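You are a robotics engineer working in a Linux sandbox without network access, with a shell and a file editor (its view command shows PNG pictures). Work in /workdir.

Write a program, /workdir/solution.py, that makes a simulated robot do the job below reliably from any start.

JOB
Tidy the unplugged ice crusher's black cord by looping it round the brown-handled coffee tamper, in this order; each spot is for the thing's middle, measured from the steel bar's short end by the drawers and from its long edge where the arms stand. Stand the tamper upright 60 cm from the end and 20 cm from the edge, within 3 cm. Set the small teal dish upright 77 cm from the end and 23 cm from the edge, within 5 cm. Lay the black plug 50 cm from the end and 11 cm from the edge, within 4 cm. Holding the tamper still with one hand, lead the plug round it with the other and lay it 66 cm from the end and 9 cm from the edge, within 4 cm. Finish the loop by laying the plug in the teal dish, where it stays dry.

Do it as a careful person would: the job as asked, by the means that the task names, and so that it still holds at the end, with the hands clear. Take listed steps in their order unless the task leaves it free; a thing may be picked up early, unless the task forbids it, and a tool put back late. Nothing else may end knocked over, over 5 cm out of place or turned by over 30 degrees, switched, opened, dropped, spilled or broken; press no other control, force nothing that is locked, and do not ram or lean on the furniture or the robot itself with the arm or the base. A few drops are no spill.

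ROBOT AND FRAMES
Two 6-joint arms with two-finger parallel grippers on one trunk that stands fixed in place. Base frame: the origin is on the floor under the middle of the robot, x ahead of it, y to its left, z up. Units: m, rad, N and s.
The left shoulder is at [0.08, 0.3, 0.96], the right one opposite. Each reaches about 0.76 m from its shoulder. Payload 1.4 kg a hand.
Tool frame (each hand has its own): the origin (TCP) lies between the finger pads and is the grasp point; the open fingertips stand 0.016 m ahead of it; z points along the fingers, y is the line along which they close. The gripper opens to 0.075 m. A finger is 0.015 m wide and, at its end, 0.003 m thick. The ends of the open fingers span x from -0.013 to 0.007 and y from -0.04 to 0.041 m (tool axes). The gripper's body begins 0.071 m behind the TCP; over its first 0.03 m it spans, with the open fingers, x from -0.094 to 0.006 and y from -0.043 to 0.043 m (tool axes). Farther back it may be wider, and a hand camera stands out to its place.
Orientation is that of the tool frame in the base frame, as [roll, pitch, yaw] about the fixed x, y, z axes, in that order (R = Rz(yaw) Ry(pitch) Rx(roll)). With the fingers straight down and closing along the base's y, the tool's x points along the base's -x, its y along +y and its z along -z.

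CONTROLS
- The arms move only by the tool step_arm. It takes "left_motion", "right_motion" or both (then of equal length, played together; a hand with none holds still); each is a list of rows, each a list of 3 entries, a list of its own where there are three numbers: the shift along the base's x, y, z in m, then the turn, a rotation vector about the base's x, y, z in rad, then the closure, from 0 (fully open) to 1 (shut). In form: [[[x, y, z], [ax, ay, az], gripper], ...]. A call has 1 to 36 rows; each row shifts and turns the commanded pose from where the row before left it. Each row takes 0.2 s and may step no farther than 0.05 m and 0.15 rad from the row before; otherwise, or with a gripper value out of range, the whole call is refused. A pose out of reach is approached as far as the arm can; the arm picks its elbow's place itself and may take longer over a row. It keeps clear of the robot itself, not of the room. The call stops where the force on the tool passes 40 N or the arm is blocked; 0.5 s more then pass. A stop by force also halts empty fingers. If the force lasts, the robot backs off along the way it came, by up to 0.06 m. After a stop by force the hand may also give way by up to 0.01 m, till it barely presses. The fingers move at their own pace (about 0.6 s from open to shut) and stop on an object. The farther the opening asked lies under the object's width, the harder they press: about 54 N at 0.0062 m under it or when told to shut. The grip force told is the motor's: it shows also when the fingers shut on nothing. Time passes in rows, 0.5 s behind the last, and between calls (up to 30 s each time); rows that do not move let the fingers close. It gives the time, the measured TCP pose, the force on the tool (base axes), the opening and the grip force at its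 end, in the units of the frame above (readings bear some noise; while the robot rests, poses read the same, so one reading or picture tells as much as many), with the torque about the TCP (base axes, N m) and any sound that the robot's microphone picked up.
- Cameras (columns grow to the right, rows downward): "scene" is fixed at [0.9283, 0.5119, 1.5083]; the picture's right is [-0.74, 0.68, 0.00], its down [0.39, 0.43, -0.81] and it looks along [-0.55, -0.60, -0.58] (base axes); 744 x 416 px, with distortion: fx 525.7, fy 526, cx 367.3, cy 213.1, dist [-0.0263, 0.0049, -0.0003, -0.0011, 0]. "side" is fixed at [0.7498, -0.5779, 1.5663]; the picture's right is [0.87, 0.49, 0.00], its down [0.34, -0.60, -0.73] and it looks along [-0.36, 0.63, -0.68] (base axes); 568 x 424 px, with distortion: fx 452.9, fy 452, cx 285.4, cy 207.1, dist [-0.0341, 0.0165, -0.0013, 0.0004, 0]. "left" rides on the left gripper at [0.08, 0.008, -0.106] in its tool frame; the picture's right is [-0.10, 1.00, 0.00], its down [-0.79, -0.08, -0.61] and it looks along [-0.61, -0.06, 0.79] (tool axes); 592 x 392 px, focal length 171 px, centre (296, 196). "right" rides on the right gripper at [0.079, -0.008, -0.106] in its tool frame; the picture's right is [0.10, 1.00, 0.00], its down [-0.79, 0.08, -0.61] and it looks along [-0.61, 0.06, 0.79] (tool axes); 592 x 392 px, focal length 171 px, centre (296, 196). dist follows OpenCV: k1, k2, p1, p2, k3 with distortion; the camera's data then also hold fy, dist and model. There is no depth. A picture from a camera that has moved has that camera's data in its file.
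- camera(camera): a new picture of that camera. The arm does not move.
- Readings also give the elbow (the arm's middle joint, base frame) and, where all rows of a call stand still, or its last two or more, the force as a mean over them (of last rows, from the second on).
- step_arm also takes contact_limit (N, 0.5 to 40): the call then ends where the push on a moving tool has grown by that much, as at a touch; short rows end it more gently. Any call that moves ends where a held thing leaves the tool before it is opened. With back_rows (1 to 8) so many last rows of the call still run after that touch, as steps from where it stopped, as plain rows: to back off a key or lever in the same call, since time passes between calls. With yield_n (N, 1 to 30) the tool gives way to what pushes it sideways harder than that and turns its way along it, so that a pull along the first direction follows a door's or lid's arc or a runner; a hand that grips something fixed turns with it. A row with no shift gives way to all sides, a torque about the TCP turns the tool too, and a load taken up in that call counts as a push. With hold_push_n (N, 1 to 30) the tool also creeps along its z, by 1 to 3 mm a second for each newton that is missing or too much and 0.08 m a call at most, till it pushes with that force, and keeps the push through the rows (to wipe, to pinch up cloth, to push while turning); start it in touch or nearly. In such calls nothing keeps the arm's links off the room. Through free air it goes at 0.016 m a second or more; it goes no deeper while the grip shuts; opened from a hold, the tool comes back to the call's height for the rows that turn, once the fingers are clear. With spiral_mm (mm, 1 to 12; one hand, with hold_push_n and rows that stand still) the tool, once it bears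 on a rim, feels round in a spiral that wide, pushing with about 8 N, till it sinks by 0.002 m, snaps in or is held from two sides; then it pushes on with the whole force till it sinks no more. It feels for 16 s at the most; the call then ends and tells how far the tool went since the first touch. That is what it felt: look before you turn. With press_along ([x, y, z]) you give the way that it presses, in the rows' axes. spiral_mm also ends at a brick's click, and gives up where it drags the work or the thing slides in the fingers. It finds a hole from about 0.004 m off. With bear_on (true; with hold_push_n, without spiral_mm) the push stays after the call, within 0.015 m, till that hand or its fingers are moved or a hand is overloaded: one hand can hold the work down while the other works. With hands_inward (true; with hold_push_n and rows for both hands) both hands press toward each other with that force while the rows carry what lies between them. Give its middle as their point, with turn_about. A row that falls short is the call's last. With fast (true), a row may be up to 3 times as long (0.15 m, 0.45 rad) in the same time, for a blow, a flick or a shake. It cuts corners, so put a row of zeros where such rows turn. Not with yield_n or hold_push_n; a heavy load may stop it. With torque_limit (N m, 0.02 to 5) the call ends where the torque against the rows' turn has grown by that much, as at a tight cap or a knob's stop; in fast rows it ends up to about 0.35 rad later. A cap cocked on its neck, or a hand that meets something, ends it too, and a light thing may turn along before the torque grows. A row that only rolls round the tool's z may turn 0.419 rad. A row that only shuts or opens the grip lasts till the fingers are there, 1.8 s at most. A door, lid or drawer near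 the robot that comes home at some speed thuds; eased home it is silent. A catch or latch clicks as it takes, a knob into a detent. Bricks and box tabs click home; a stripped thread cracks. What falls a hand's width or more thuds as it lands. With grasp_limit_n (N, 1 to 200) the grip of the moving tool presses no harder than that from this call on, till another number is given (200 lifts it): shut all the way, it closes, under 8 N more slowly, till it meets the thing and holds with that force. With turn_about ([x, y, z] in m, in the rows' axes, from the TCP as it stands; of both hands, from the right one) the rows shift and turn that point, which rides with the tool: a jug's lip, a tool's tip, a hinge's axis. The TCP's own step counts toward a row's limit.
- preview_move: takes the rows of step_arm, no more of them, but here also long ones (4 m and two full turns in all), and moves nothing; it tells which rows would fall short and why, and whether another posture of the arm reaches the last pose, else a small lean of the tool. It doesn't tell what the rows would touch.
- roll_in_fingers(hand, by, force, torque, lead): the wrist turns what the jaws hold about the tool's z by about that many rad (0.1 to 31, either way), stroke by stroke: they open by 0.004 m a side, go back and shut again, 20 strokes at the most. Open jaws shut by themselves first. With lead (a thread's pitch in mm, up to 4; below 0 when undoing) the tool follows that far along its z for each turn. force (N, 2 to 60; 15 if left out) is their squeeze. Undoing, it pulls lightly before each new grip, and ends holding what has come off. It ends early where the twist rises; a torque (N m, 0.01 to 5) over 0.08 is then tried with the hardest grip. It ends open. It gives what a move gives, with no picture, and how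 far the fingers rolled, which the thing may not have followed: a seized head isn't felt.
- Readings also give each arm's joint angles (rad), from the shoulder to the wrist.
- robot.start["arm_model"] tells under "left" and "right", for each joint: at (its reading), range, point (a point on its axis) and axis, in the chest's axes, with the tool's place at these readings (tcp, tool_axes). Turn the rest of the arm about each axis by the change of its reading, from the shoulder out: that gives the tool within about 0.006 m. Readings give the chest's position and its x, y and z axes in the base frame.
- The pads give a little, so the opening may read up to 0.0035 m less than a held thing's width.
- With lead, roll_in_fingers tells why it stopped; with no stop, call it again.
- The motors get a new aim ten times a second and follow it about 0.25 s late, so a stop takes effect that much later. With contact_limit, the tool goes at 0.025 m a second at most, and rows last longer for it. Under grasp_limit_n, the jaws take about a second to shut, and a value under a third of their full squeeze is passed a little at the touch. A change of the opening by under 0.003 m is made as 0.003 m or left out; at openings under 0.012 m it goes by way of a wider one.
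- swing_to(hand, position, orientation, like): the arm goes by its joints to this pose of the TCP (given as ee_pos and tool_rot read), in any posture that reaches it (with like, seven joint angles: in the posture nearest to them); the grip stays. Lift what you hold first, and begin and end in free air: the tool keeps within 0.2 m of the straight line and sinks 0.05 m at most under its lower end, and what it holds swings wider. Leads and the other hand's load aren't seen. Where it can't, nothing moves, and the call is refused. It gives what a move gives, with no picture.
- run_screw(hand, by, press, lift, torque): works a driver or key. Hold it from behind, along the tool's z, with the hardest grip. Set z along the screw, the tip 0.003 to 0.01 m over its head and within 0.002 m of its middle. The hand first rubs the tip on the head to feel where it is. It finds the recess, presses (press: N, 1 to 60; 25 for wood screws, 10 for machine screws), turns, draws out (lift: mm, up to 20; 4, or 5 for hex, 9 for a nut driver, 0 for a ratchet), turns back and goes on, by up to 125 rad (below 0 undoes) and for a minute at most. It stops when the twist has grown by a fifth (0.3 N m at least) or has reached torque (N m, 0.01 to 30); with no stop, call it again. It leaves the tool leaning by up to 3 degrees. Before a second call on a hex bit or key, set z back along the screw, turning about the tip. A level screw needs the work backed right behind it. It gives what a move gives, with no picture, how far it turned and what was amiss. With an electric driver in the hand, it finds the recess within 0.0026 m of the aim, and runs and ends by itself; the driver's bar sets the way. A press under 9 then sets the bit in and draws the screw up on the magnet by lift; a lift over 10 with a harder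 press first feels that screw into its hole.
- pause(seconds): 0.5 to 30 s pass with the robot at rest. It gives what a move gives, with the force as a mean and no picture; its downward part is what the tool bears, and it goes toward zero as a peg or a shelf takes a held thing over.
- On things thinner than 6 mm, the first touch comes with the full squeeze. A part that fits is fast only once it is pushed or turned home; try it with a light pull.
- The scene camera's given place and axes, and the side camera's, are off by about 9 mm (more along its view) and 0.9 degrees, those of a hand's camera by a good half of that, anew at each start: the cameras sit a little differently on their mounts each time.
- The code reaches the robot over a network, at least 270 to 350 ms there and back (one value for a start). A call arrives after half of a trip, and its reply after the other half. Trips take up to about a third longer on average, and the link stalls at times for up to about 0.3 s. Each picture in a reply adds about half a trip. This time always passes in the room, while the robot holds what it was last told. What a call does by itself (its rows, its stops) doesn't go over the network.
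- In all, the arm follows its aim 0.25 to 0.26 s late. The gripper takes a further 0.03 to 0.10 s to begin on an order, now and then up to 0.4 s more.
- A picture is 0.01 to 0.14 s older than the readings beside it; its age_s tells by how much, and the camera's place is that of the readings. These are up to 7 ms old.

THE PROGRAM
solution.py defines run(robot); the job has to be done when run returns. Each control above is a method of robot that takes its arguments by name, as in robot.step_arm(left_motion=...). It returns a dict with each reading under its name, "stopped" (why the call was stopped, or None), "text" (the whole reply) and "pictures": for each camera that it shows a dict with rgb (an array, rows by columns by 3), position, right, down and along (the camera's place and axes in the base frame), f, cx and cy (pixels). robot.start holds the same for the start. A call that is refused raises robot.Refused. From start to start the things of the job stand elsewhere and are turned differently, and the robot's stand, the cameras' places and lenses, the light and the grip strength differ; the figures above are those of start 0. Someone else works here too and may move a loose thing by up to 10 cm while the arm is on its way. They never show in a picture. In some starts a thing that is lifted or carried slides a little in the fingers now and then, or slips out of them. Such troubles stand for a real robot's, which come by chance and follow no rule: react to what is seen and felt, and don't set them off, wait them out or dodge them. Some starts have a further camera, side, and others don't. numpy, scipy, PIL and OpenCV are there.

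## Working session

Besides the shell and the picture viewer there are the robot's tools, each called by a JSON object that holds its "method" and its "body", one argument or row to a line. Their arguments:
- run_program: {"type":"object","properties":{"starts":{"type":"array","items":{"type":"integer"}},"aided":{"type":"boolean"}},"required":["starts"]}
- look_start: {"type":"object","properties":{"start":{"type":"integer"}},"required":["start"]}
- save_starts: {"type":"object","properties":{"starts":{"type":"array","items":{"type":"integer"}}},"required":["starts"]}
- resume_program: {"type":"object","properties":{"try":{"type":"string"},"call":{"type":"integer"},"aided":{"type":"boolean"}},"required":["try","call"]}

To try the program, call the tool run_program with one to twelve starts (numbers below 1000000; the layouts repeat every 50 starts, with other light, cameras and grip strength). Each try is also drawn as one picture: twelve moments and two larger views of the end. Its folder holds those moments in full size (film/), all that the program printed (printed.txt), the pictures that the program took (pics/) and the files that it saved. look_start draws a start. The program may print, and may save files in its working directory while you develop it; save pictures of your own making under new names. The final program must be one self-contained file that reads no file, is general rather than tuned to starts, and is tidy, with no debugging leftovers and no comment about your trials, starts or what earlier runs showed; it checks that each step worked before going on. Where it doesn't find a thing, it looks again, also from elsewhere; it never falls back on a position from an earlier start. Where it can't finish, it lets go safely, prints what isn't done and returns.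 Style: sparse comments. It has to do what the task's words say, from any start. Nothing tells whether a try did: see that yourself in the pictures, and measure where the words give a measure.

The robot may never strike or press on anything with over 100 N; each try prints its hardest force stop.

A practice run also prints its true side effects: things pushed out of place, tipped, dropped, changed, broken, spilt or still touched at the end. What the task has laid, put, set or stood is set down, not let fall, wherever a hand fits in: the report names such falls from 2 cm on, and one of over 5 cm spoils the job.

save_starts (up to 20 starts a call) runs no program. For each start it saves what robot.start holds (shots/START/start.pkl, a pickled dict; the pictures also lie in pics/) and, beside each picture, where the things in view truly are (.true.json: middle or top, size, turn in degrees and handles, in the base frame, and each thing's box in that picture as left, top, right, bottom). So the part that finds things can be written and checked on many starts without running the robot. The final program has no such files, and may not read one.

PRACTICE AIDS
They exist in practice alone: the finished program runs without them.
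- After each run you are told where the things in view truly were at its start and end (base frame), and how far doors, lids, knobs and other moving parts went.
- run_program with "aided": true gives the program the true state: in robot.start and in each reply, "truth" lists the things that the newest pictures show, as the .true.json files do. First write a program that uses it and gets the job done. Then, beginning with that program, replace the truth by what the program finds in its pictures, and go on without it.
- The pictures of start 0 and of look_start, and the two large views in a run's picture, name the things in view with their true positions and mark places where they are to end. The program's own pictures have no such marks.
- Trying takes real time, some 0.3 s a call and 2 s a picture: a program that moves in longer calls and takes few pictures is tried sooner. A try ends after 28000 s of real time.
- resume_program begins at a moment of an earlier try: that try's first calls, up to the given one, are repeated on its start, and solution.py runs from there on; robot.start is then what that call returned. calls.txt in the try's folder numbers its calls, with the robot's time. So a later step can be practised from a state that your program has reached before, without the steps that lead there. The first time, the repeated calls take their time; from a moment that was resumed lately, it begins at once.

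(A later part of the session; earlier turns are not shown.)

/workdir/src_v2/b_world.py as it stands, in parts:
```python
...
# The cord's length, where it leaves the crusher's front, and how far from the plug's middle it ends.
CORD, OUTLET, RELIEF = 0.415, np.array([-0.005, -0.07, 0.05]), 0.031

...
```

```bash
cd /workdir && cat src/e_view.py src/f_eyes.py
```

```text
# ---------------------------------------------------------------- pictures

# One open finger in tool axes: its straight edges, and the corners of its bulk and of the gripper's body.
FINGER_EDGES = np.array([[(6, 37.5, 14), (12, 37.5, -40)], [(-9.5, 37.5, 8), (-39.5, 37.5, -35)],
                         [(6, 41, 14), (9, 43.4, -15)], [(9, 43.4, -15), (12, 50.3, -40)]]) / 1000
FINGER = np.array([(7, 37, 17), (-9, 37, 17), (7, 42, 17), (15, 37, -58), (-58, 37, -58), (15, 58, -58)]) / 1000
BODY = np.array([(x, y * side, z) for x, y, z in ((15, 58, -55), (30, 35, -105), (-58, 40, -62)) for side in (1, -1)]) / 1000
MIRROR = np.array([1, -1, 1])


def doubled(normals):
    x, y = np.moveaxis(unit(normals), -1, 0)
    return np.stack([x * x - y * y, 2 * x * y], -1)


class View:
    def __init__(self, picture):
        self.origin, self.f = np.array(picture["position"], float), picture["f"]
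        self.axes = np.array([picture[key] for key in ("right", "down", "along")], float)
        self.centre = np.array([picture["cx"], picture["cy"]], float)
        self.rgb = picture["rgb"]
        self.shade = np.log(cv2.GaussianBlur(self.rgb.astype(np.float32), (0, 0), 0.8) + 20)
        self.clear = np.ones(self.rgb.shape[:2], np.float32)
        detail = self.shade - 0.9 * cv2.GaussianBlur(self.shade, (0, 0), 3)
        dx, dy = cv2.Sobel(detail, -1, 1, 0) / 8, cv2.Sobel(detail, -1, 0, 1) / 8
        xx, yy, xy = (dx * dx).mean(2), (dy * dy).mean(2), (dx * dy).mean(2)
        # Edges by their doubled angle and by their way uphill, each as strong as the strongest near it.
        scale = (cv2.dilate(xx + yy, np.ones((5, 5))) + 0.022 ** 2)[..., None]
        uphill = np.dstack([dx.mean(2), dy.mean(2)])
        self.edges = np.dstack([xx - yy, 2 * xy, uphill * np.linalg.norm(uphill, axis=2, keepdims=True)]) / scale

    def blurred(self, pixels):
        return cv2.GaussianBlur(self.edges * self.clear[..., None], (0, 0), pixels)

    def scale(self, at):
        """Pixels to the metre at a place."""
        return self.f / max((at - self.origin) @ self.axes[2], 0.05)

    def project(self, points):
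        local = (points - self.origin) @ self.axes.T
        return np.where(local[..., 2:] > 0.02, self.centre + self.f * local[..., :2] / np.maximum(local[..., 2:], 0.02), -1e4)

    def rays(self, pixels):
        return unit((pixels - self.centre) / self.f @ self.axes[:2] + self.axes[2])

    @staticmethod
    def sample(image, pixels):
        flat = pixels.reshape(-1, 2).astype(np.float32)
        rows = np.resize(flat, (len(flat) // 1024 + 1, 1024, 2))
        values = cv2.remap(image, rows, None, cv2.INTER_LINEAR).reshape((-1,) + image.shape[2:])
        return values[:len(flat)].reshape(pixels.shape[:-1] + image.shape[2:])

    def straightness(self, points, edges):
        """How well rows of points along straight lines lie on edges of the picture, and how clear each point is."""
        pixels = self.project(points)
        along = doubled(np.gradient(pixels, axis=-2))
        return -(self.sample(edges, pixels)[..., :2] * along).sum(-1), self.sample(self.clear, pixels)

    def hide(self, corners):
        pixels = self.project(corners)
        hull = cv2.convexHull(np.round(pixels).astype(np.int32))
        if pixels.min() > -1e4:
            cv2.fillConvexPoly(self.clear, hull, 0)
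            cv2.polylines(self.clear, [hull], True, 0, 3)

    def squaring(self, spread):
        """The turn of the camera that sets the room's straight lines along the base's axes, and how many agree."""
        grey = 255 * ((cv2.cvtColor(self.rgb, cv2.COLOR_RGB2GRAY) + 4.0) / 259) ** 0.6
        ends = cv2.createLineSegmentDetector().detect(grey.astype(np.uint8))[0].reshape(-1, 2, 2)
        lengths = np.linalg.norm(ends[:, 0] - ends[:, 1], axis=1)
        keep = (lengths > 10) & (self.sample(self.clear, ends).mean(1) > 0.7)
        (first, last), lengths = self.rays(ends[keep].transpose(1, 0, 2)), lengths[keep]
        normals = unit(np.cross(first, last))
        slack = np.maximum(0.35 / lengths, 0.004)[:, None] * np.sqrt(np.maximum(1 - unit(first + last) ** 2, 0.02)) + 0.002

        def support(turns, blur):
            misses = (np.einsum("gij,nj->gni", turn(turns), normals) ** 2 / (slack ** 2 + blur ** 2)).min(-1)
            return np.exp(-misses / 2) @ np.minimum(lengths, 80) - 8 * (turns ** 2).sum(1) / spread ** 2

        turns = spread * grid(*[np.linspace(-2.5, 2.5, 11)] * 3)
        turns = turns[np.argsort(-support(turns, 0.3 * spread))[:5]]
        for guess in turns:
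            for blur in np.geomspace(0.3 * spread, 0.001, 10):
                turned, variance = normals @ turn(guess).T, slack ** 2 + blur ** 2
                pick = np.arange(len(turned)), (turned ** 2 / variance).argmin(1)
                slopes = np.cross(turned, np.eye(3)[pick[1]])
                weighted = slopes.T / variance[pick] / (1 + turned[pick] ** 2 / variance[pick] / 2) ** 2
                guess -= np.linalg.solve(weighted @ slopes + np.eye(3) / spread ** 2,
                                         weighted @ turned[pick] + guess / spread ** 2)
        agree = support(turns, 0.002)
        return turns[agree.argmax()], agree.max()

    def outline(self, parts, count=72):
        """Points along the outline of convex parts, their outward normals, and its length, all in pixels."""
        pixels = self.project(np.concatenate(parts))
        low, scale = pixels.min(0), 140 / max(np.ptp(pixels, axis=0).max(), 1)
        mask = np.zeros((146, 146), np.uint8)
        for part in np.split((((pixels - low) * scale + 3) * 16).astype(np.int32), np.cumsum([len(p) for p in parts[:-1]])):
            cv2.fillConvexPoly(mask, cv2.convexHull(part), 1, 8, 4)
        rim = max(cv2.findContours(mask, cv2.RETR_EXTERNAL, cv2.CHAIN_APPROX_NONE)[0], key=len)[:, 0]
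        index = np.arange(count) * len(rim) // count + np.arange(-2, 3)[:, None]
        near = (rim[index % len(rim)] - 3) / scale + low
        along = near[3] + near[4] - near[0] - near[1]
        return near[1:4].mean(0), unit(along[:, ::-1] * [-1, 1]), np.linalg.norm(along, axis=1).mean() * len(rim) / 6


class Camera:
    """A hand's camera. Its pictures show how it sits on the hand, and the bias of the arm's joints."""

    def __init__(self, arm, picture):
        self.arm, self.shift, self.fingers = arm, np.zeros(3), []
        self.errors, self.doubt = np.zeros(9), np.diag(np.radians([0.4, 0.2, 0.2, 3, 1.5, 2.6, 0.4, 0.4, 0.4]) ** 2)
        self.seat(self.in_tool(picture))

    def in_tool(self, picture):
        view, (p, R) = View(picture), self.arm.read
        view.origin, view.axes = (view.origin - p) @ R, view.axes @ R
        return view

    def seat(self, view):
        """Finds the camera's shift on its mount from where the open fingers show."""
        self.fingers.append(view.edges)
        sharp = np.mean(self.fingers, 0)
        soft = cv2.GaussianBlur(sharp, (0, 0), 2)
        ends = np.concatenate([FINGER_EDGES, FINGER_EDGES * MIRROR])
        points = np.linspace(ends[:, 0], ends[:, 1], 16, axis=1)
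        self.shift = np.zeros(3)
        for span, edges in ((0.016, soft), (0.003, soft), (0.0012, sharp)):
            shifts = self.shift + grid(*[np.linspace(-span, span, 11)] * 3)
            self.shift = shifts[view.straightness(points - shifts[:, None, None], edges)[0].sum((1, 2)).argmax()]

    def view(self, picture):
        arm, view = self.arm, self.in_tool(picture)
        if arm.width > OPEN - 0.002 and len(self.fingers) < 6:
            self.seat(view)
        view.origin += self.shift
        finger = FINGER + [0, (arm.width - OPEN) / 2, 0]
        for part in (finger, finger * MIRROR, BODY):
            view.hide(part)
        mounted, R = view.axes, arm.pose[1]
        view.axes = mounted @ (R @ turn(self.errors[6:])).T
        slopes = np.hstack([arm.joint_axes().T, R])
        expected = slopes @ self.doubt @ slopes.T + 0.005 ** 2 * np.eye(3)
        turned, support = view.squaring(1.3 * np.sqrt(expected.diagonal().max()) + 0.005)
        gain = self.doubt @ slopes.T @ np.linalg.inv(expected + (0.01 * 500 / max(support, 1)) ** 2 * np.eye(3))
        self.errors = self.errors + gain @ turned
        self.doubt = self.doubt - gain @ slopes @ self.doubt + 0.0005 ** 2 * np.eye(9)
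        arm.set_bias(self.errors[:6])
        view.turned, view.support = turned, support  #DEV
        p, R = arm.pose
        view.origin, view.axes = p + R @ view.origin, view.axes @ turn(turned).T
        return view


# ---------------------------------------------------------------- finding things

def lathe(*profile):
    ring = heading(np.radians(np.arange(0, 360, 15)))
    rings = [(radius * ring + z * UP) / 1000 for z, radius in profile]
    return [np.vstack(pair) for pair in zip(rings, rings[1:])]


# The outlines of each round thing, as heights and radii in mm.
SHAPES = {"tamper": [lathe((13, 13), (40, 10), (69, 18.6), (88, 11)), lathe((0, 27.5), (13, 27.5))],
          "dish": [lathe((0, 29), (36, 45)), lathe((35.9, 45), (36, 45))],
          "jigger": [lathe((0, 21.5), (31, 12), (86, 24))]}
# How much redder than the top round it each one shows.
TINTS = {"tamper": (-0.3, 0.3), "dish": (-1.0, -0.15), "jigger": (0.25, 1.0)}
PLUG_BOX, PLUG_BEVEL = np.array([0.0143, 0.0164, 0.0086]), 0.003
PLUG_TURNS = Rotation.from_euler("ZXY", grid(np.arange(0, 360, 30), [-30, 0, 30], np.arange(0, 360, 30)), degrees=True).as_matrix()
# The straight edges of the crusher, from the middle of its front's foot.
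CRUSHER_EDGES = np.array([[(0, -85, z), (0, 85, z)] for z in (2, 16, 150, 230)]
                         + [[(0, y, z), (0, y, z + 120)] for y in (-89, 89) for z in (20, 160)]
                         + [[(5, y, z), (190, y, z)] for y in (-90, 90) for z in (2, 14)]) / 1000


def around(at, radius, step):
    places = at + grid(*[np.arange(-radius, radius + step / 2, step)] * 2, [0])
    return places[apart(places, at) < radius + step]


def bar_edge(view, starts, along):
    """The last of these parallel lines on the bar's top that is an edge."""
    fit, clear = view.straightness(starts[:, None] + np.linspace(0, 1, 120)[:, None] * along, view.edges)
    fit = (fit * clear).sum(1) / np.maximum(clear.sum(1), 40)
    peaks = np.flatnonzero((fit == ndimage.maximum_filter1d(fit, 7)) & (fit > 0.36))
    return starts[peaks[-1]] if len(peaks) else None


def find_crusher(views, places):
    points = np.linspace(CRUSHER_EDGES[:, 0], CRUSHER_EDGES[:, 1], 10, axis=1)

    def scores(places, yaw, fields):
        fits = [view.straightness(places[:, None, None] + points @ yawed(yaw).T, edges) for view, edges in zip(views, fields)]
        return sum((fit * clear).sum((1, 2)) for fit, clear in fits) / (sum(clear.sum((1, 2)) for _, clear in fits) + 40)

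    near = around(places[scores(places, 0.0, [view.blurred(1.2) for view in views]).argmax()], 0.015, 0.002)
    fits = np.array([scores(near, yaw, [view.edges for view in views]) for yaw in np.radians(np.arange(-12, 13, 2))])
    return near[fits.max(0).argmax()], fits.max()


class Outline:
    """A shape's outlines in a view, pinned at its distance so that they can be tried at places near by."""

    def __init__(self, view, shape, at, axes=np.eye(3), count=72):
        shape = [[part @ axes.T + at for part in parts] for parts in shape]
        pixels, normals, lengths = zip(*(view.outline(parts, count // (1 + k)) for k, parts in enumerate(shape)))
        normals, middle = np.vstack(normals), np.concatenate(shape[0]).mean(0) - view.origin
        rays = view.rays(np.vstack(pixels) - 0.35 * normals)
        self.view, self.features = view, np.hstack([0.6 * doubled(normals), 0.4 * normals])
        self.points = view.origin + rays * (middle @ middle / (rays @ middle))[:, None] - at
        self.length = lengths[0] / view.scale(at)

    def fit(self, places, edges):
        pixels = self.view.project(places[:, None] + self.points)
        clear = self.view.sample(self.view.clear, pixels)
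        fit = np.einsum("pnk,nk->pn", self.view.sample(edges, pixels), self.features)
        return (fit * clear).sum(1) / np.maximum(clear.sum(1), 0.85 * len(self.points))


def sighted(view, at, across, deep, count):
    """Places round a point, spread across the line of sight and along it."""
    ray = unit(at - view.origin)
    side = unit(np.cross(ray, view.axes[1]))
    steps = grid(*[np.linspace(-across, across, count)] * 2, [-deep, 0, deep])
    return at + steps @ np.array([side, np.cross(ray, side), ray])


def redness(view, points):
    shade = view.sample(view.shade, view.project(points))
    return np.median(shade[:, 0] - shade[:, 1])


def find_round(view, name, places, step):
    """The best fit of a round thing's shape and colour at these places."""
    soft, scores = view.blurred(np.clip(0.002 * view.scale(places.mean(0)), 1, 2.5)), np.zeros(len(places))
    cells = np.floor(places / (14 * step)) @ [1, 1000, 0]
    for cell in np.unique(cells):
        inside = cells == cell
        scores[inside] = Outline(view, SHAPES[name], places[inside].mean(0), count=48).fit(places[inside], soft)
    found = []
    for _ in range(5):
        at = places[scores.argmax()]
        scores[apart(places, at) < 0.02] = -1
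        for across, edges in ((0.005, soft), (0.002, soft), (0.002, view.edges), (0.001, view.edges)):
            near = sighted(view, at, across, 1.5 * across, 7)
            fit = Outline(view, SHAPES[name], at).fit(near, edges) - 0.012 * ((near[:, 2] - TOP) / 0.003) ** 2
            at = near[fit.argmax()]
        ring = heading(np.radians(np.arange(0, 360, 20)))
        inner = 0.03 * ring + 0.034 * UP if name == "dish" else np.outer(np.linspace(0.04, 0.075, 9), UP)
        tint = redness(view, at + inner) - redness(view, at + 0.075 * ring)
        found.append((fit.max() - max(TINTS[name][0] - tint, tint - TINTS[name][1], 0), at, tint))
    return max(found, key=lambda option: option[0])


class PlugModel:
    """The plug as rods: its body's bevelled edges, its pins, and the sleeve and cord that leave along -y."""

    def __init__(self):
        rods = []
        for along in range(3):
            for signs in grid([-1, 1], [-1, 1]):
                faces = np.delete(np.eye(3), along, 0) * signs[:, None]
                rods.append((faces.sum(0) * PLUG_BOX, np.eye(3)[along], PLUG_BOX[along] + 0.001, PLUG_BEVEL, faces, 4, 1, 1))
        for side in (-1, 1):
            faces = np.zeros((2, 3))
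            rods += [((x, 0, -0.022), side * UP, 0.009, 0.002, faces, 3, 1, 0) for x in (-0.0095, 0.0095)]
            rods += [((0, y, 0), (0, side, 0), 0.006, radius, faces, 2, 1, 1) for y, radius in ((-0.027, 0.0052), (-0.04, 0.0035))]
        points = [(middle + np.multiply(along, half * (2 * k + 1 - count) / count), along, radius, faces, weight * 2 * half / count, dark)
                  for middle, along, half, radius, faces, count, weight, dark in rods for k in range(count)]
        self.points, self.along, self.radii, self.faces, self.weights, self.dark = map(np.array, zip(*points))
        self.body = self.faces.any((1, 2))

    @staticmethod
    def height(axes):
        """The height of its middle when it rests in these attitudes."""
        up = axes[..., 2, :]
        return np.maximum(np.abs(up) @ PLUG_BOX + PLUG_BEVEL, 0.031 * up[..., 2] + 0.0105 * np.abs(up[..., 0]))

    def template(self, view, middles, axes):
        """Pixels on its edges in these poses, what the picture should show there, and their weights."""
        rays = unit(self.points - np.einsum("hij,hi->hj", axes, view.origin - middles)[:, None])
        normals = np.cross(self.along, rays)
        seen = np.linalg.norm(normals, axis=-1)
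        outward = self.faces.sum(1)
        normals *= np.where((normals * outward).sum(-1) < 0, -1, 1)[..., None] / np.maximum(seen, 1e-6)[..., None]
        facing = (np.einsum("nfk,hnk->hnf", self.faces, rays) < 0).sum(-1)
        points = self.points + np.where((facing == 2)[..., None], 0.7 * outward, normals) * self.radii[:, None]
        ends = (np.array([-1, 1])[:, None, None, None] * (PLUG_BOX + 0.002) - points) / np.where(rays == 0, 1e-9, rays)
        enters, leaves = ends.min(0).max(-1), ends.max(0).min(-1)
        shown = np.where(self.body, facing == 1, enters > leaves) * 1.0
        inner = np.where(self.body, 0.45 * (facing == 2), 0.6 * ((enters < leaves) & (enters > 0)))
        placed = middles[:, None] + points @ axes.transpose(0, 2, 1)
        pixels = view.project(placed)
        across = unit((view.project(placed + 0.001 * self.along @ axes.transpose(0, 2, 1)) - pixels)[..., ::-1] * [-1, 1])
        across *= np.sign((across * (view.project(placed + 0.001 * normals @ axes.transpose(0, 2, 1)) - pixels)).sum(-1))[..., None]
        dark, weights = (0.4 * shown * self.dark)[..., None], self.weights * seen * (shown + inner)
        weights /= weights.sum(1, keepdims=True) ** 0.5 * 0.2 ** 0.5
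        return pixels - 1.1 * dark * across, np.concatenate([(1 - dark) * doubled(across), dark * across], -1) * weights[..., None]


PLUG = PlugModel()


def find_plug(view, places, twist=None, floor=TOP):
    """The best fit of the plug near these places: its score, its middle and its axes."""
    centres = places + (floor + 0.025 - TOP) * UP
    scale = view.scale(centres.mean(0))
    soft = view.blurred(np.clip(0.0016 * scale, 0.8, 2.5))
    sight = unit(centres - view.origin)
    side = unit(np.cross(sight, view.axes[1]))
    ring = heading(np.radians(np.arange(0, 360, 18)))[:, :2] @ np.stack([side, np.cross(sight, side)], 1)
    spokes = view.project(centres[:, None, None] + np.linspace(0.012, 0.028, 7)[:, None, None] * ring[:, None])
    blobs = (view.sample(soft, spokes)[..., 2:] * unit(spokes[:, -1:] - spokes[:, :1])).sum(-1).max(1)
    blobs = np.sqrt(np.maximum(blobs, 0)).mean(1)
    sight *= np.linalg.norm(centres.mean(0) - view.origin)

    def likely(middles, axes):
        gap = (middles[:, 2] - PLUG.height(axes) - floor) / 0.003
        odds = -0.022 * np.log1p(gap ** 2) - 0.004 * np.minimum(gap, 0) ** 2 + 0.05 * (np.minimum(axes[:, 2, 2], 0.7) - 0.7)
        return odds if twist is None else odds - 0.012 * np.minimum(wrap(bearing(-axes[..., 1]) - twist) ** 2 / 0.3, 4)

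    options, best = [], blobs.max()
    while len(options) < 4 and blobs.max() >= 0.7 * best:
        k = blobs.argmax()
        blobs[np.linalg.norm(sight - sight[k], axis=1) < 0.016] = -1
        pixels, features = PLUG.template(view, np.tile(centres[k], (len(PLUG_TURNS), 1)), PLUG_TURNS)
        rays = centres[k] - view.origin + grid(*[np.linspace(-0.009, 0.009, 7)] * 2) @ ring[k, [0, 5]]
        stretch = np.clip((floor + PLUG.height(PLUG_TURNS)[:, None] - view.origin[2]) / np.minimum(rays[:, 2], -0.01), 0.7, 1.5)
        pixels = view.project(view.origin + rays)[:, None] + (pixels - view.project(centres[k]))[:, None] / stretch[..., None, None]
        fits = np.einsum("hsnk,hnk->hs", view.sample(soft, pixels), features)
        pick = fits.argmax(1)
        middles = view.origin + stretch[np.arange(len(pick)), pick, None] * rays[pick]
        options.append((fits.max(1) + likely(middles, PLUG_TURNS), middles, PLUG_TURNS))
    scores, middles, axes = map(np.concatenate, zip(*options))
    rng, sharp = np.random.default_rng(0), view.blurred(0.5)
    for keep, spread, edges in ((32, 1.0, soft), (20, 0.7, soft), (10, 0.5, sharp), (4, 0.25, sharp)):
        order = np.argsort(-scores)[:keep]
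        middles, axes = middles[order], axes[order]
        for _ in range(5):
            steps = spread * rng.normal(size=(keep, 30, 7)) * (rng.random((keep, 30, 7)) < 0.5) * (np.arange(30) > 0)[:, None]
            tried = (middles[:, None] + 0.0015 * steps[..., :3] + 0.04 * steps[..., 3:4] * (middles - view.origin)[:, None]).reshape(-1, 3)
            turned = (turn(0.15 * steps[..., 4:]) @ axes[:, None]).reshape(-1, 3, 3)
            pixels, features = PLUG.template(view, tried, turned)
            fits = (view.sample(edges, pixels) * features).sum((1, 2)) + likely(tried, turned)
            pick = fits.reshape(keep, 30).argmax(1) + 30 * np.arange(keep)
            scores, middles, axes = fits[pick], tried[pick], turned[pick]
    return scores.max(), middles[scores.argmax()], axes[scores.argmax()]
```

```bash
cd /workdir && cat src/g_job.py dev/aided3.py dev/devlog.py dev/pp.py dev/common.py
```

```text
# ---------------------------------------------------------------- the job

TRAVEL, CARRY, CREEP = 0.035, 0.013, 0.008
HANDOVER = (0.06, 0.75)
REST = (0.09, 0.58)
AIMS = {"tamper": (TAMPER_SPOT, 0.017), "dish": ((0.222, 0.778), 0.028)}


class Job:
    def __init__(self, robot):
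        self.rig = Rig(robot)
        self.left, self.right = (self.rig.arms[side] for side in SIDES)
        self.world = World()
        self.things = self.world.things
        self.plan = Planner(self.world, self.rig.arms)
        self.eyes = Eyes(self.rig, self.world)

    def go(self, arm, p, R):
        for _ in range(3):
            if not self.rig.follow(arm, self.plan.route(arm, p, R), TRAVEL):
                return
        raise Trouble(f"the {arm.side} arm is blocked")

    def home(self, arm):
        self.go(arm, *arm.outward(0.27, 10 if arm is self.left else -10, 1.1, 28))

    def find(self, arm, name):
        self.eyes.look(arm, name)
        return self.things[name]

    def take(self, arm, name, planner, force=200):
        """Grips a thing as the planner says, after a close look, and gives the planned move."""
        for _ in range(6):
            thing = self.things[name]
            move = planner(thing)
            if move is None:
                raise Trouble(f"the {arm.side} hand can't move the {name}")
            NOTE("plan", name, arm.side, move.cost, "tilt", np.degrees(np.arccos(-move.R[0, 2, 2])), "y", move.R[0, :, 1])  #DEV
            self.go(arm, *backed_off(move.p[0], move.R[0]))
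            if apart(self.find(arm, name).at, thing.at) > 0.006:
                continue
            self.rig.fingers(arm, move.opening)
            self.rig.straight(arm, *backed_off(move.p[0], move.R[0], 0.03), tries=1)
            self.rig.straight(arm, move.p[0], move.R[0])
            self.rig.fingers(arm, 0, force)
            self.rig.picture(arm.side)  #DEV
            if arm.width > 0.4 * thing.held:
                move.p = move.p + arm.pose[0] - move.p[0]
                return move
            print("missed", name, arm.width)  #DEV
            self.release(arm, move.opening)
            self.find(arm, name)
        raise Trouble(f"the {name} could not be gripped")

    def release(self, arm, opening, rise=0.0):
        self.rig.fingers(arm, opening)
        p, R = arm.pose
        self.rig.follow(arm, (np.array([p + rise * UP, backed_off(p, R)[0] + rise * UP]), np.array([R, R])), CARRY)
        self.rig.fingers(arm, OPEN)

    def carry(self, arm, name, path):
        stopped = self.rig.follow(arm, path, CARRY) or self.rig.straight(arm, path[0][-1], path[1][-1], tries=1)
        if stopped: print("carry", stopped)  #DEV
        if arm.width < 0.4 * self.things[name].held:
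            raise Slipped(f"the {name} slipped")

    def put(self, arm, name, move, first=0, rise=0.0):
        thing = self.things[name]
        try:
            if first == 0:
                self.rig.straight(arm, move.p[1], move.R[1], tries=1)
            self.carry(arm, name, move.part(first + 1, len(move.p) - 2))
            self.rig.straight(arm, move.p[-1] - 0.002 * UP, move.R[-1], CREEP, tries=2)
        except Slipped:
            pass
        SEE("down")  #DEV
        self.release(arm, min(OPEN, arm.width + thing.release - thing.held), rise)
        if name == "plug":
            thing.twist += move.spins[-1]
        return self.find(arm, name)

    def shift(self, arm, name, goal):
        def planner(thing):
            grasps = tamper_grasps(thing) if name == "tamper" else dish_grasps(thing)
            return self.plan.transfer(arm, thing, grasps, goal)
        return self.put(arm, name, self.take(arm, name, planner))

    def row(self, place, lift, wish, weight):
        """A point on the plug's way: where, how high, the cord's wished heading there, and the weight of that wish."""
        return np.r_[self.world.spot(place) + lift * UP, np.radians(wish) - self.things["plug"].twist, weight]

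    def leading(self, arm, *ways, floor=0.0, into=()):
        """A planner for the first of these ways that the arm can go."""
        def planner(plug):
            for way in ways:
                rows = [self.row(*point) for point in way + [(way[-1][0], floor, *way[-1][2:])]]
                move = self.plan.lead(arm, plug, np.array([np.r_[plug.at, 0, 0], np.r_[plug.at[:2], rows[0][2], 0, 0]] + rows), into)
                if move:
                    return move
                NOTE("way fails")  #DEV
            return None
        return planner

    def lay(self, arm, *ways):
        return self.put(arm, "plug", self.take(arm, "plug", self.leading(arm, *ways)))

    def misplaced(self, name):
        return apart(self.things[name].at, self.world.spot(AIMS[name][0])) > AIMS[name][1]

    def stand(self, name):
        for _ in range(4):
            if not self.misplaced(name):
                return
            self.shift(self.left, name, self.world.spot(AIMS[name][0]))
        raise Trouble(f"the {name} is not on its spot")

    def park_tamper(self):
        world, tamper = self.world, self.things["tamper"]
        places = world.spot((0, 0)) + grid(np.arange(0.08, 0.3, 0.02), np.arange(0.8, 1.1, 0.02), [0])
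        cost = (apart(places, tamper.at) + 0.5 * apart(places, world.spot(TAMPER_SPOT))
                + 5 * np.maximum(0.13 - apart(places, self.things["dish"].at), 0)
                + 5 * np.maximum(0.19 - apart(places, world.spot(HANDOVER)), 0)
                + 5 * np.maximum(0.26 - apart(places, world.spot(TAMPER_SPOT)), 0)
                + 3 * np.maximum(apart(places, self.left.base) - 0.6, 0))
        self.shift(self.left, "tamper", places[cost.argmin()])
        self.home(self.left)

    def stretching(self):
        taut = self.world.measures(self.world.anchor + (CORD + RELIEF) * heading(np.radians(163)))
        way = [(taut, 0.02, -45, 1), ((0.13, 0.61), 0.02, -70, 0.6)]
        rest = [(REST, 0.015, -60, 0.6)]
        return self.leading(self.left, way + [((0.16, 0.57), 0.02, -70, 0.2)] + rest, way + rest,
                            [way[0], ((0.08, 0.6), 0.02, -70, 0.6)] + rest)

    def unwinding(self, arm):
        """A planner that pulls the cord out, turns the plug against its curl and lays it between the arms."""
        def planner(plug):
            twist, (depth, along) = np.degrees(plug.twist), self.world.measures(plug.at)
            most, wish = (max(twist - 230, -60), max(twist - 170, -30)) if twist > -30 else (max(twist, -30),) * 2
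            if along > 0.58:
                way = [(-0.08, 0.66 if arm is self.left else 0.58)] * 2
            elif twist > 40:
                way = [(0.14, 0.41)] * int(depth > 0.2 and twist > 200) + [(0.02, 0.47), (-0.1, 0.52), (-0.1, 0.56)]
            else:
                way = [(0.04, 0.6)]
            way = [(place, 0.025, most, 0.3) for place in way] + [(HANDOVER, 0.022, wish, 0.3)]
            return self.leading(arm, way)(plug)
        return planner

    def hand_over(self):
        for attempt in range(7):
            plug = self.things["plug"]
            if plug.twist < np.radians(80 + 12 * attempt) and self.stretching()(plug):
                if self.world.measures(plug.at)[1] > 0.58:
                    return
            TAG(f"hand{attempt}")  #DEV
            moves = {arm: self.unwinding(arm)(plug) for arm in (self.right, self.left)[:1 + (attempt > 0)]}
            arm = min(moves, key=lambda arm: moves[arm].cost if moves[arm] else np.inf)
            self.put(arm, "plug", self.take(arm, "plug", self.unwinding(arm)))
            SEE()  #DEV
            self.go(arm, *self.eyes.vantage(arm, self.world.spot((0.14, 0.66))));self.rig.picture(arm.side)  #DEV
            self.home(arm)
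        raise Trouble("the cord could not be unwound")

    def bend_cord(self):
        """The left hand holds the plug while the right presses the cord into a bight round the tamper's spot."""
        left, right, rig, anchor = self.left, self.right, self.rig, self.world.anchor
        move = self.take(left, "plug", self.stretching())
        plug, (taut, bent) = self.things["plug"], move.marks[2:4]
        self.carry(left, "plug", move.part(1, taut))
        SEE("taut")  #DEV
        index = np.r_[taut, taut:bent + 1, bent]
        ends = (move.track + RELIEF * heading(plug.twist + move.spins))[index]
        span, near, far = apart(ends, anchor), 0.21, np.linspace(0.19, 0.18, len(index))
        angle = np.arccos(np.clip((near ** 2 + span ** 2 - far ** 2) / (2 * near * span), -1, 1))
        tips = anchor + near * heading(bearing(ends - anchor) + angle)
        tips[0] = anchor + near * heading(bearing(ends[0] - anchor) - 0.35)
        tips[-1] += 0.05 * unit(unit(anchor - tips[-1]) + unit(ends[-1] - tips[-1]))
        tips[:, 2] = TOP
        del self.things["plug"]
        p, R = self.plan.poke(right, tips, (move.p[index], move.R[index]))
        rig.fingers(right, 0, 10)
        self.go(right, p[0] + 0.07 * UP, R[0])
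        rig.straight(right, p[0] + 0.025 * UP, R[0], tries=1)
        aim = p[0] - 0.014 * UP
        rig.straight(right, aim, R[0], CREEP, tries=1)
        NOTE("over", right.pose[0][2] - aim[2])  #DEV
        rig.straight(right, right.pose[0] + max(right.pose[0][2] - aim[2] - 0.004, 0) * UP, R[0], CREEP, tries=1)
        p[:, 2] += right.pose[0][2] - p[0, 2]
        stopped = rig.together({right: (p[1:-1], R[1:-1]), left: move.part(taut, bent)}, 0.011)
        NOTE("lag", right.pose[0] - p[-2], left.pose[0] - move.p[bent], stopped)  #DEV
        SEE("push")  #DEV
        rig.straight(right, right.pose[0] + p[-1] - p[-2] + 0.01 * UP, R[-1], tries=1)
        self.release(right, 0, 0.04)
        self.home(right)
        self.things["plug"] = plug
        self.put(left, "plug", move, bent)
        self.home(left)

    def lay_at(self, spot, aim, ways):
        for _ in range(3):
            plug = self.lay(self.right, *ways(aim))
            miss = self.world.measures(plug.at) - spot
            SEE()  #DEV
            if np.linalg.norm(miss) < 0.03:
                return
            aim = aim - np.clip(0.4 * miss, -0.02, 0.02)
        print("not within")

    def lay_first(self):
        def ways(aim):
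            return [[(over, 0.015, -50, 0.05), (aim, 0.012, -50, 0.3)] for over in ((0.225, 0.435), (0.2, 0.44), (0.16, 0.46))]
        self.lay_at(FIRST_SPOT, np.array([0.115, 0.495]), ways)

    def hold_tamper(self, aims):
        """Takes hold of the tamper; gives the first aim for the plug at which both hands have room."""
        chosen = None

        def planner(tamper):
            nonlocal chosen
            if self.misplaced("tamper"):
                raise Displaced("the tamper is not on its spot")
            holds = [(self.plan.hold(self.left, tamper, self.right, self.row(aim, 0, -65, 1.5)), aim, rank)
                     for rank, aim in enumerate(aims)]
            hold, chosen, _ = min((h for h in holds if h[0]), key=lambda h: h[0].cost + 1.2 * h[2], default=(None,) * 3)
            return hold

        for _ in range(3):
            self.stand("tamper")
            try:
                self.take(self.left, "tamper", planner, 20)
                return np.array(chosen)
            except Displaced:
                print("displaced")  #DEV
                continue
        raise Trouble("the tamper could not be held")

    def lead_round(self):
        def ways(aim):
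            start = [((0.085, 0.58), 0.012, -60, 0.1)] * int(self.world.measures(self.things["plug"].at)[1] < 0.56)
            return [start + detour + [(aim, 0.012, -65, 0.5)] for detour in ([(aim + (-0.05, 0.01), 0.012, -60, 0.1)], [])]
        aim = self.hold_tamper([(0.078, 0.664), (0.07, 0.653), (0.072, 0.64)])
        NOTE("aim", aim)  #DEV
        self.lay_at(SECOND_SPOT, aim, ways)
        self.home(self.right)
        self.release(self.left, OPEN)

    def lay_in_dish(self):
        self.find(self.left, "plug")
        way = [((0.15, 0.75), 0.045, -70, 0.2), (self.world.measures(self.things["dish"].at), 0.045, -60, 0.3)]
        move = self.take(self.left, "plug", self.leading(self.left, way, floor=DISH_FLOOR + 0.008, into=("dish",)))
        self.put(self.left, "plug", move, rise=0.025)

    def run(self):
        world, left, right = self.world, self.left, self.right
        for arm in (left, right):
            p, R = arm.pose
            self.rig.straight(arm, np.r_[p[:2], max(0.97, p[2])], R, TRAVEL, tries=1)
            self.go(arm, *arm.outward(0.3, -10 if arm is left else 0, 1.11, 30))
        self.eyes.look(left)
        self.eyes.look(right)
        TAG("start"); SEE()  #DEV
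        self.go(right, *self.eyes.vantage(right, 0.6 * self.things["plug"].at + 0.4 * world.spot((0.25, 0.55))));self.rig.picture("right")  #DEV
        self.home(right)  #DEV
        TAG("park")  #DEV
        self.park_tamper()
        self.hand_over()
        TAG("bend")  #DEV
        self.bend_cord()
        self.go(right, *self.eyes.vantage(right, world.spot((0.19, 0.5))));self.rig.picture("right");self.home(right)  #DEV
        self.eyes.look(right)
        SEE()  #DEV
        TAG("tamper")  #DEV
        self.stand("tamper")
        TAG("dish")  #DEV
        self.stand("dish")
        self.home(left)
        self.eyes.look(left)
        TAG("S3")  #DEV
        self.lay_first()
        TAG("S4")  #DEV
        self.home(right)
        self.eyes.look(right)
        self.lead_round()
        TAG("S5")  #DEV
        self.lay_in_dish()
        self.home(left)
        self.eyes.look(left)
        self.eyes.look(right)
        SEE()  #DEV


def run(robot):
    try:
        Job(robot).run()
    except Trouble as trouble:
        print("Not done:", trouble)
    finally: DUMP()  #DEV

NAMES={'tamper':'coffee tamper','dish':'olive dish','plug':'ice crusher plug','jigger':'copper jigger'}
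_E=[None]
class Eyes:
    def __init__(s,rig,world):
        LOG('start',None,0,rig.robot.start);s.rig,s.world=rig,world;_E[0]=s;s.first=True;s.update()
    def update(s,names=NAMES):
        c=_TRUTH['steel bar top']['top'];w=s.world
        w.lip,w.end=c[0]-.36,c[1]-1.143; w.crusher=np.array([c[0]-.045,c[1]-.55,TOP])
        for n in names:
            if NAMES[n] not in _TRUTH: continue
            t=_TRUTH[NAMES[n]];th=Thing(n,np.r_[t['centre'][:2],TOP])
            if n=='plug':
                y=np.radians(t['yaw']);th.axes=yawed(y);th.middle=np.array(t['centre'])+[0,0,.010 if t['tilt']<30 else .004]
                if n in w.things: old=w.things[n].twist
                else: old=np.radians(min(THTAB.values(),key=lambda v:apart(v[:2],th.at[:2]))[2])
                th.twist=old+wrap(y-np.pi/2-old)
            w.things[n]=th
    def look(s,arm,*names):
        s.rig.picture(arm.side);s.update(names or NAMES)
    def vantage(s,arm,at): return Planner(s.world,s.rig.arms).vantage(arm,at)
def SEE(sub=None):
    s=_E[0];tag=_TAG[0]
    if sub: _TAG[0]=tag+' '+sub
    s.rig.picture('scene');_TAG[0]=tag
    if sub: return
    o=s.world.spot((0,0));f=lambda n:((np.array(_TRUTH[NAMES[n]]['centre'])-o)*1000).round().astype(int)
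    t=_TRUTH['ice crusher plug'];a=(tag,*f('plug'),'th',round(np.degrees(s.world.things['plug'].twist)),'tilt',t['tilt'],*(('tamper',*f('tamper')[:2],'dish',*f('dish')[:2]) if tag=='S5' else ()))
    print(*a);NOTE(*a)

import pickle, time
_LOG=[]; _TRUTH={}; _OUT=open('notes.txt','w'); _LAST=[None]
def LOG(kind,who,n,reply):
    for t in reply.get('truth') or []: _TRUTH[t['name']]=t
    if kind=='pic': _LOG.append((_TAG[0],reply,_LAST[0]))
    else:
        _LAST[0]={k:v for k,v in reply.items() if k not in('pictures','arm_model')}
        if kind=='start': _LOG.append(('start',reply,_LAST[0]))
        extra=[l for l in reply['text'].split('\n') if not l.startswith(('left_','right_','clock','chest','left joints','right joints','pictures'))]
        if who: NOTE(' ',kind,who,n,'t',reply['clock'],reply[who+'_ee_pos'],'F',reply[who+'_force'],'w',reply[who+'_gripper_width'],reply[who+'_grip_force'],reply['stopped'] or '',*extra)
_TAG=['']
def NOTE(*a):
    print(*[np.round(x,3) if isinstance(x,(np.ndarray,float)) else x for x in a],file=_OUT,flush=True)
def TAG(t): _TAG[0]=t; NOTE('==',t)
def DUMP(): pickle.dump(_LOG,open('log.pkl','wb'))
import sys; sys.path.insert(0,'/workdir/dev')
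from common import *
import time,types
def patched(s):
    for e in filter(None,os.environ.get('SUB','').split(';;')): s=s.replace(*e.split('=>'))
    return s
def NOTE(*a): pass
def LOG(*a): pass
for f in('a_head.py','b_world.py','c_arm.py','d_plan.py','e_view.py','f_eyes.py'):
    if os.path.exists('/workdir/src/'+f): exec(compile(patched(open('/workdir/src/'+f).read()),f,'exec'))
NAMES={'tamper':'coffee tamper','dish':'olive dish','plug':'ice crusher plug','jigger':'copper jigger'}
RUNS=[os.path.basename(d) for r in('020','021','022','018','019') for d in sorted(glob.glob(f'/workdir/runs/{r}_*')) if '54' not in d]
def calibrate(run):
    st=pickle.load(open(f'/workdir/runs/{run}/log.pkl','rb'))[0][1];rig=Rig(types.SimpleNamespace(start=st))
    cams={s:Camera(rig.arms[s],st['pictures'][s]) for s in SIDES};out={}
    for v in views(run):
        if v['k']==0: continue
        rig.note(v['last']);w=cams[v['cam']].view(v['pic']);mate=rig.arms[SIDES[v['cam']=='left']]
        out[v['k']]=dict(origin=w.origin,axes=w.axes,clear=np.packbits(w.clear>0),turned=w.turned,support=w.support,mate=mate.balls(*mate.pose,mate.width),pose=rig.arms[v['cam']].pose)
    pickle.dump(out,open(f'/workdir/runs/{run}/cal.pkl','wb'))
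def cviews(run,test=lambda v:True,opened=True):
    C=pickle.load(open(f'/workdir/runs/{run}/cal.pkl','rb'))
    for v in views(run):
        if v['k']==0 or opened and v['last'][v['cam']+'_gripper_width']<.07: continue
        c=C[v['k']];v.update(c);v['pic']=dict(v['pic'],position=c['origin'],right=c['axes'][0],down=c['axes'][1],along=c['axes'][2])
        if not test(v): continue
        w=View(v['pic']);w.clear=np.unpackbits(c['clear']).reshape(392,592).astype(np.float32);v['w']=w
        yield v
if __name__=='__main__':
    for run in RUNS[int(sys.argv[1])::2]: calibrate(run)
import pickle, json, glob, os, numpy as np, cv2
def load(i):
    d=f'/workdir/shots/{i}'
    s=pickle.load(open(d+'/start.pkl','rb'))
    T={}
    for f in glob.glob(d+'/pics/*.true.json'):
        for t in json.load(open(f))['things']: T[t['name']]=t
    return s,T
def proj(p,P):
    P=np.atleast_2d(P)-p['position']
    x=P@p['right'];y=P@p['down'];z=P@p['along']
    x=x/z;y=y/z
    if 'dist' in p:
        k1,k2,p1,p2,k3=p['dist'];r=x*x+y*y;g=1+k1*r+k2*r*r+k3*r**3
        x,y=x*g+2*p1*x*y+p2*(r+2*x*x),y*g+p1*(r+2*y*y)+2*p2*x*y
    return np.stack([p['cx']+p['f']*x,p['cy']+p.get('fy',p['f'])*y],1)
def tile(ims,n):
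    h=max(i.shape[0] for i in ims);w=max(i.shape[1] for i in ims)
    r=(len(ims)+n-1)//n
    o=np.zeros((r*h,n*w,3),np.uint8)
    for k,i in enumerate(ims):
        if i.ndim==2:i=np.dstack([i]*3)
        o[k//n*h:k//n*h+i.shape[0],k%n*w:k%n*w+i.shape[1]]=i
    return o
def save(n,im): cv2.imwrite(n,im[...,::-1])
def ortho(p,x0,x1,y0,y1,res,z=0.9):
    xs=np.arange(x1,x0,-res);ys=np.arange(y1,y0,-res)
    X,Y=np.meshgrid(xs,ys,indexing='ij')
    P=np.stack([X.ravel(),Y.ravel(),np.full(X.size,z)],1)
    u=proj(p,P).astype(np.float32)
    u[(P-p['position'])@p['along']<0.01]=-1
    return cv2.remap(p['rgb'],u[:,0].reshape(X.shape),u[:,1].reshape(X.shape),cv2.INTER_LINEAR)
def views(run,cams=('left','right')):
    out=[]
    for d in sorted(glob.glob(f'/workdir/runs/{run}'+('' if 'start' in run else '*'))):
        L=pickle.load(open(d+'/log.pkl','rb')); T={}
        for e in L:
            for t in e[1].get('truth') or []: T.setdefault(t['name'],t)
        for k,e in enumerate(L):
            r=e[1]
            T=dict(T)
            for t in r.get('truth') or []: T[t['name']]=t
            for c,p in r['pictures'].items():
                if c in cams: out.append(dict(now=[t['name'] for t in r.get('truth') or []],run=os.path.basename(d),k=k,tag=e[0],cam=c,pic=p,T=T,last=e[2]))
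    return out
PROF={'coffee tamper':[(0,.0275),(.010,.0275),(.012,.012),(.03,.010),(.065,.0165),(.075,.0165),(.088,.011)],
 'olive dish':[(0,.028),(.037,.045)],'copper jigger':[(0,.019),(.032,.008),(.086,.023)]}
def draw(p,T,sc=1,im=None,EX=.36,EY=1.14):
    if im is None: im=cv2.resize(p['rgb'],None,fx=sc,fy=sc,interpolation=cv2.INTER_CUBIC)
    def line(P,col):
        ok=(P-p['position'])@p['along']>.02
        if ok.sum()<2: return
        u=(proj(p,P[ok])+.5)*sc-.5
        cv2.polylines(im,[np.round(np.clip(u,-5000,5000)*16).astype(np.int32)],False,col,1,cv2.LINE_AA,4)
    a=np.linspace(0,2*np.pi,40)
    for n,pr in PROF.items():
        if n in T:
            c=T[n]['centre']
            for z,r in (pr[0],pr[-1]): line(np.stack([c[0]+r*np.cos(a),c[1]+r*np.sin(a),0*a+z+.9],1),(0,255,0))
    c=np.array(T['steel bar top']['top']);t=np.linspace(0,1,50)[:,None]
    line(c+[-EX,-EY,0]+t*[0,2,0],(0,255,255));line(c+[-EX,-EY,0]+t*[2*EX,0,0],(0,255,255));line(c+[EX,-EY,0]+t*[0,2,0],(0,255,255))
    if 'ice crusher plug' in T:
        q=np.array(T['ice crusher plug']['centre']);line(q+(t-.5)*[0,0,.043],(255,0,255))
    return im
```

```bash
cd /workdir && sed -i 's/np.array(\[-0.005, -0.07, 0.05\])/np.array([-0.01, -0.07, 0.05])/' src/b_world.py && export OMP_NUM_THREADS=1 && (time python3 dev/pp.py 0 & python3 dev/pp.py 1; wait) 2>&1 | tail -5; cat dev/pp1.py; echo ------; cat dev/pp2.py; echo -----; cat dev/pp5.py; echo ----; cat dev/pp6.py; ls runs | tr '\n' ' '
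```

```text
real	1m4.272s
user	1m2.138s
sys	0m1.189s
from pp import *
D=[d for f in sorted(glob.glob('/workdir/dev/tp_*.pkl')) for d in pickle.load(open(f,'rb'))]
E=[];T=[]
for run in RUNS:
    C=pickle.load(open(f'/workdir/runs/{run}/cal.pkl','rb'))
    T+=[(np.degrees(np.linalg.norm(c['turned'])),c['support']) for k,c in C.items() if k>2]
    for d in D:
        if d['run']==run and((d['s']>.3).sum()>=2 or (d['s'].max()>.33 and d['near']<.22)):
            E.append(np.r_[C[d['k']]['origin']-d['pos']-d['e'],np.degrees(Rotation.from_matrix(C[d['k']]['axes'].T@C[d['k']]['axes']).magnitude())])
E=np.array(E)[:,:3]*1000;print(len(E),np.median(E,0).round(1),(1.48*np.median(abs(E-np.median(E,0)),0)).round(1),np.percentile(abs(E),95,axis=0).round(1))
print(np.percentile(T,[1,5,50,95,99,100],axis=0).round(2).T)
------
from pp import *
def edge(view,starts,along):
    pixels=view.project(starts[:,None]+np.linspace(0,1,120)[:,None]*along)
    clear=view.sample(view.clear,pixels)
    tangent=view.project(starts[:,None]+np.linspace(.01,1.01,120)[:,None]*along)-pixels
    lines=(-(view.sample(view.edges,pixels)*doubled(tangent)).sum(-1)*clear).sum(1)/np.maximum(clear.sum(1),30)
    return lines

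from scipy.signal import find_peaks
def pk(x,l): return ' '.join(f"{x[i]*1000:.0f}:{l[i]:.2f}" for i in find_peaks(l,height=.3,prominence=.1)[0] if x[i]>-.018)
for run in RUNS[:15]:
    o=[run[4:]]
    for v in cviews(run,lambda v:v['k']<=2):
        c=v['T']['steel bar top']['top'];xs=np.arange(.2,.9,.001);w=v['w']
        l=edge(w,grid(xs,[w.origin[1]-.3],[TOP]),np.array([0,.6,0]));o+=[v['cam'][0],pk(xs-c[0]+.36,l)]
        if v['cam']=='right':
            ys=np.arange(-1,-.3,.001);l=edge(w,grid([c[0]-.34],ys,[TOP]),np.array([.45,0,0]));o+=['END',pk(ys-c[1]+1.143,l)]
    print(*o)
-----
from pp import *
out=[]
for run in RUNS[:15][int(sys.argv[1])::2]:
    first=[]
    for v in cviews(run):
        w=v['w'];c=v['T']['steel bar top']['top'];o=np.array([c[0]-.36,c[1]-1.143,TOP])
        if v['k']<=2:
            first.append(w)
            if len(first)==2:
                t=time.time();at,s=find_crusher(first,o+grid(np.arange(.1,.55,.005),np.arange(.2,1.1,.005),[0]));print(run,((at-[c[0]-.04,c[1]-.55,TOP])*1000).round(),round(s,2),round(time.time()-t,1))
        places=o+grid(np.arange(.01,.45,.005),np.arange(.02,1.25,.005),[0]);places=places[apart(places,w.origin)<.6]
        for n in SHAPES:
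            t=v['T'][NAMES[n]];at=np.r_[t['centre'][:2],TOP];t0=time.time()
            now=NAMES[n] in v['now'];depth=(at-w.origin)@w.axes[2]
            vis=w.sample(w.clear,w.outline([p+at for p in SHAPES[n][0]])[0]).mean() if depth>.06 else 0
            F=find_round(w,n,places)
            out.append(dict(run=run,k=v['k'],n=n,now=now,vis=vis,dist=np.linalg.norm(at-w.origin),at=at,origin=w.origin,F=[(s,p,np.ravel(tint(w,n,p[None]))) for s,p in F],t=time.time()-t0,bg=np.median(w.sample(w.shade,w.project(places))[w.sample(w.clear,w.project(places))>.9],axis=0)))
pickle.dump(out,open(f'/workdir/dev/rt_{sys.argv[1]}.pkl','wb'))
----
from pp import *
D=[d for i in '01' for d in pickle.load(open(f'/workdir/dev/rt_{i}.pkl','rb'))]
print('time',np.mean([d['t'] for d in D]))
for n in SHAPES:
    T=[];Fa=[];miss=[]
    for d in D:
        if d['n']!=n: continue
        good=[f for f in d['F'] if apart(f[1],d['at'])<.03];bad=[f for f in d['F'] if apart(f[1],d['at'])>.05]
        bg=[d['bg'][0]-d['bg'][1],d['bg'][1]-d['bg'][2],d['bg'][1]]
        if d['now'] and d['vis']>.85 and d['dist']<.5:
            if good:
                f=max(good,key=lambda f:f[0]);ray=unit((d['at']-d['origin'])*[1,1,0]);e=f[1]-d['at'];T.append([f[0],e@ray*1000,np.cross(ray,e)[2]*1000,e[2]*1000,*f[2],*(f[2]-bg)])
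            else: miss.append((d['run'][4:],d['k']))
        if bad and d['now']: f=max(bad,key=lambda f:f[0]);Fa.append([f[0],*f[2]])
    np.set_printoptions(suppress=True,linewidth=150);print(n,len(T),'miss',miss);print(np.percentile(T,[0,2,10,50,90,98,100],axis=0).round(2));print('false',np.percentile(np.array(Fa)[:,0],[50,90,98,100]).round(2))
002_start1 005_start0 006_start12 006_start3 006_start7 007_start9 008_start9 009_start0 009_start9 010_start0 011_start9 012_start9 013_start9 014_start13 014_start31 014_start9 015_start13 016_start0 016_start13 017_start0 017_start13 018_start0 018_start13 019_start1 019_start12 019_start17 019_start3 019_start31 019_start5 020_start1 020_start13 020_start3 020_start31 021_start0 021_start10 021_start17 021_start20 021_start55 021_start62 021_start74 021_start81 022_start54 022_start55 022_start77 022_start96 
```

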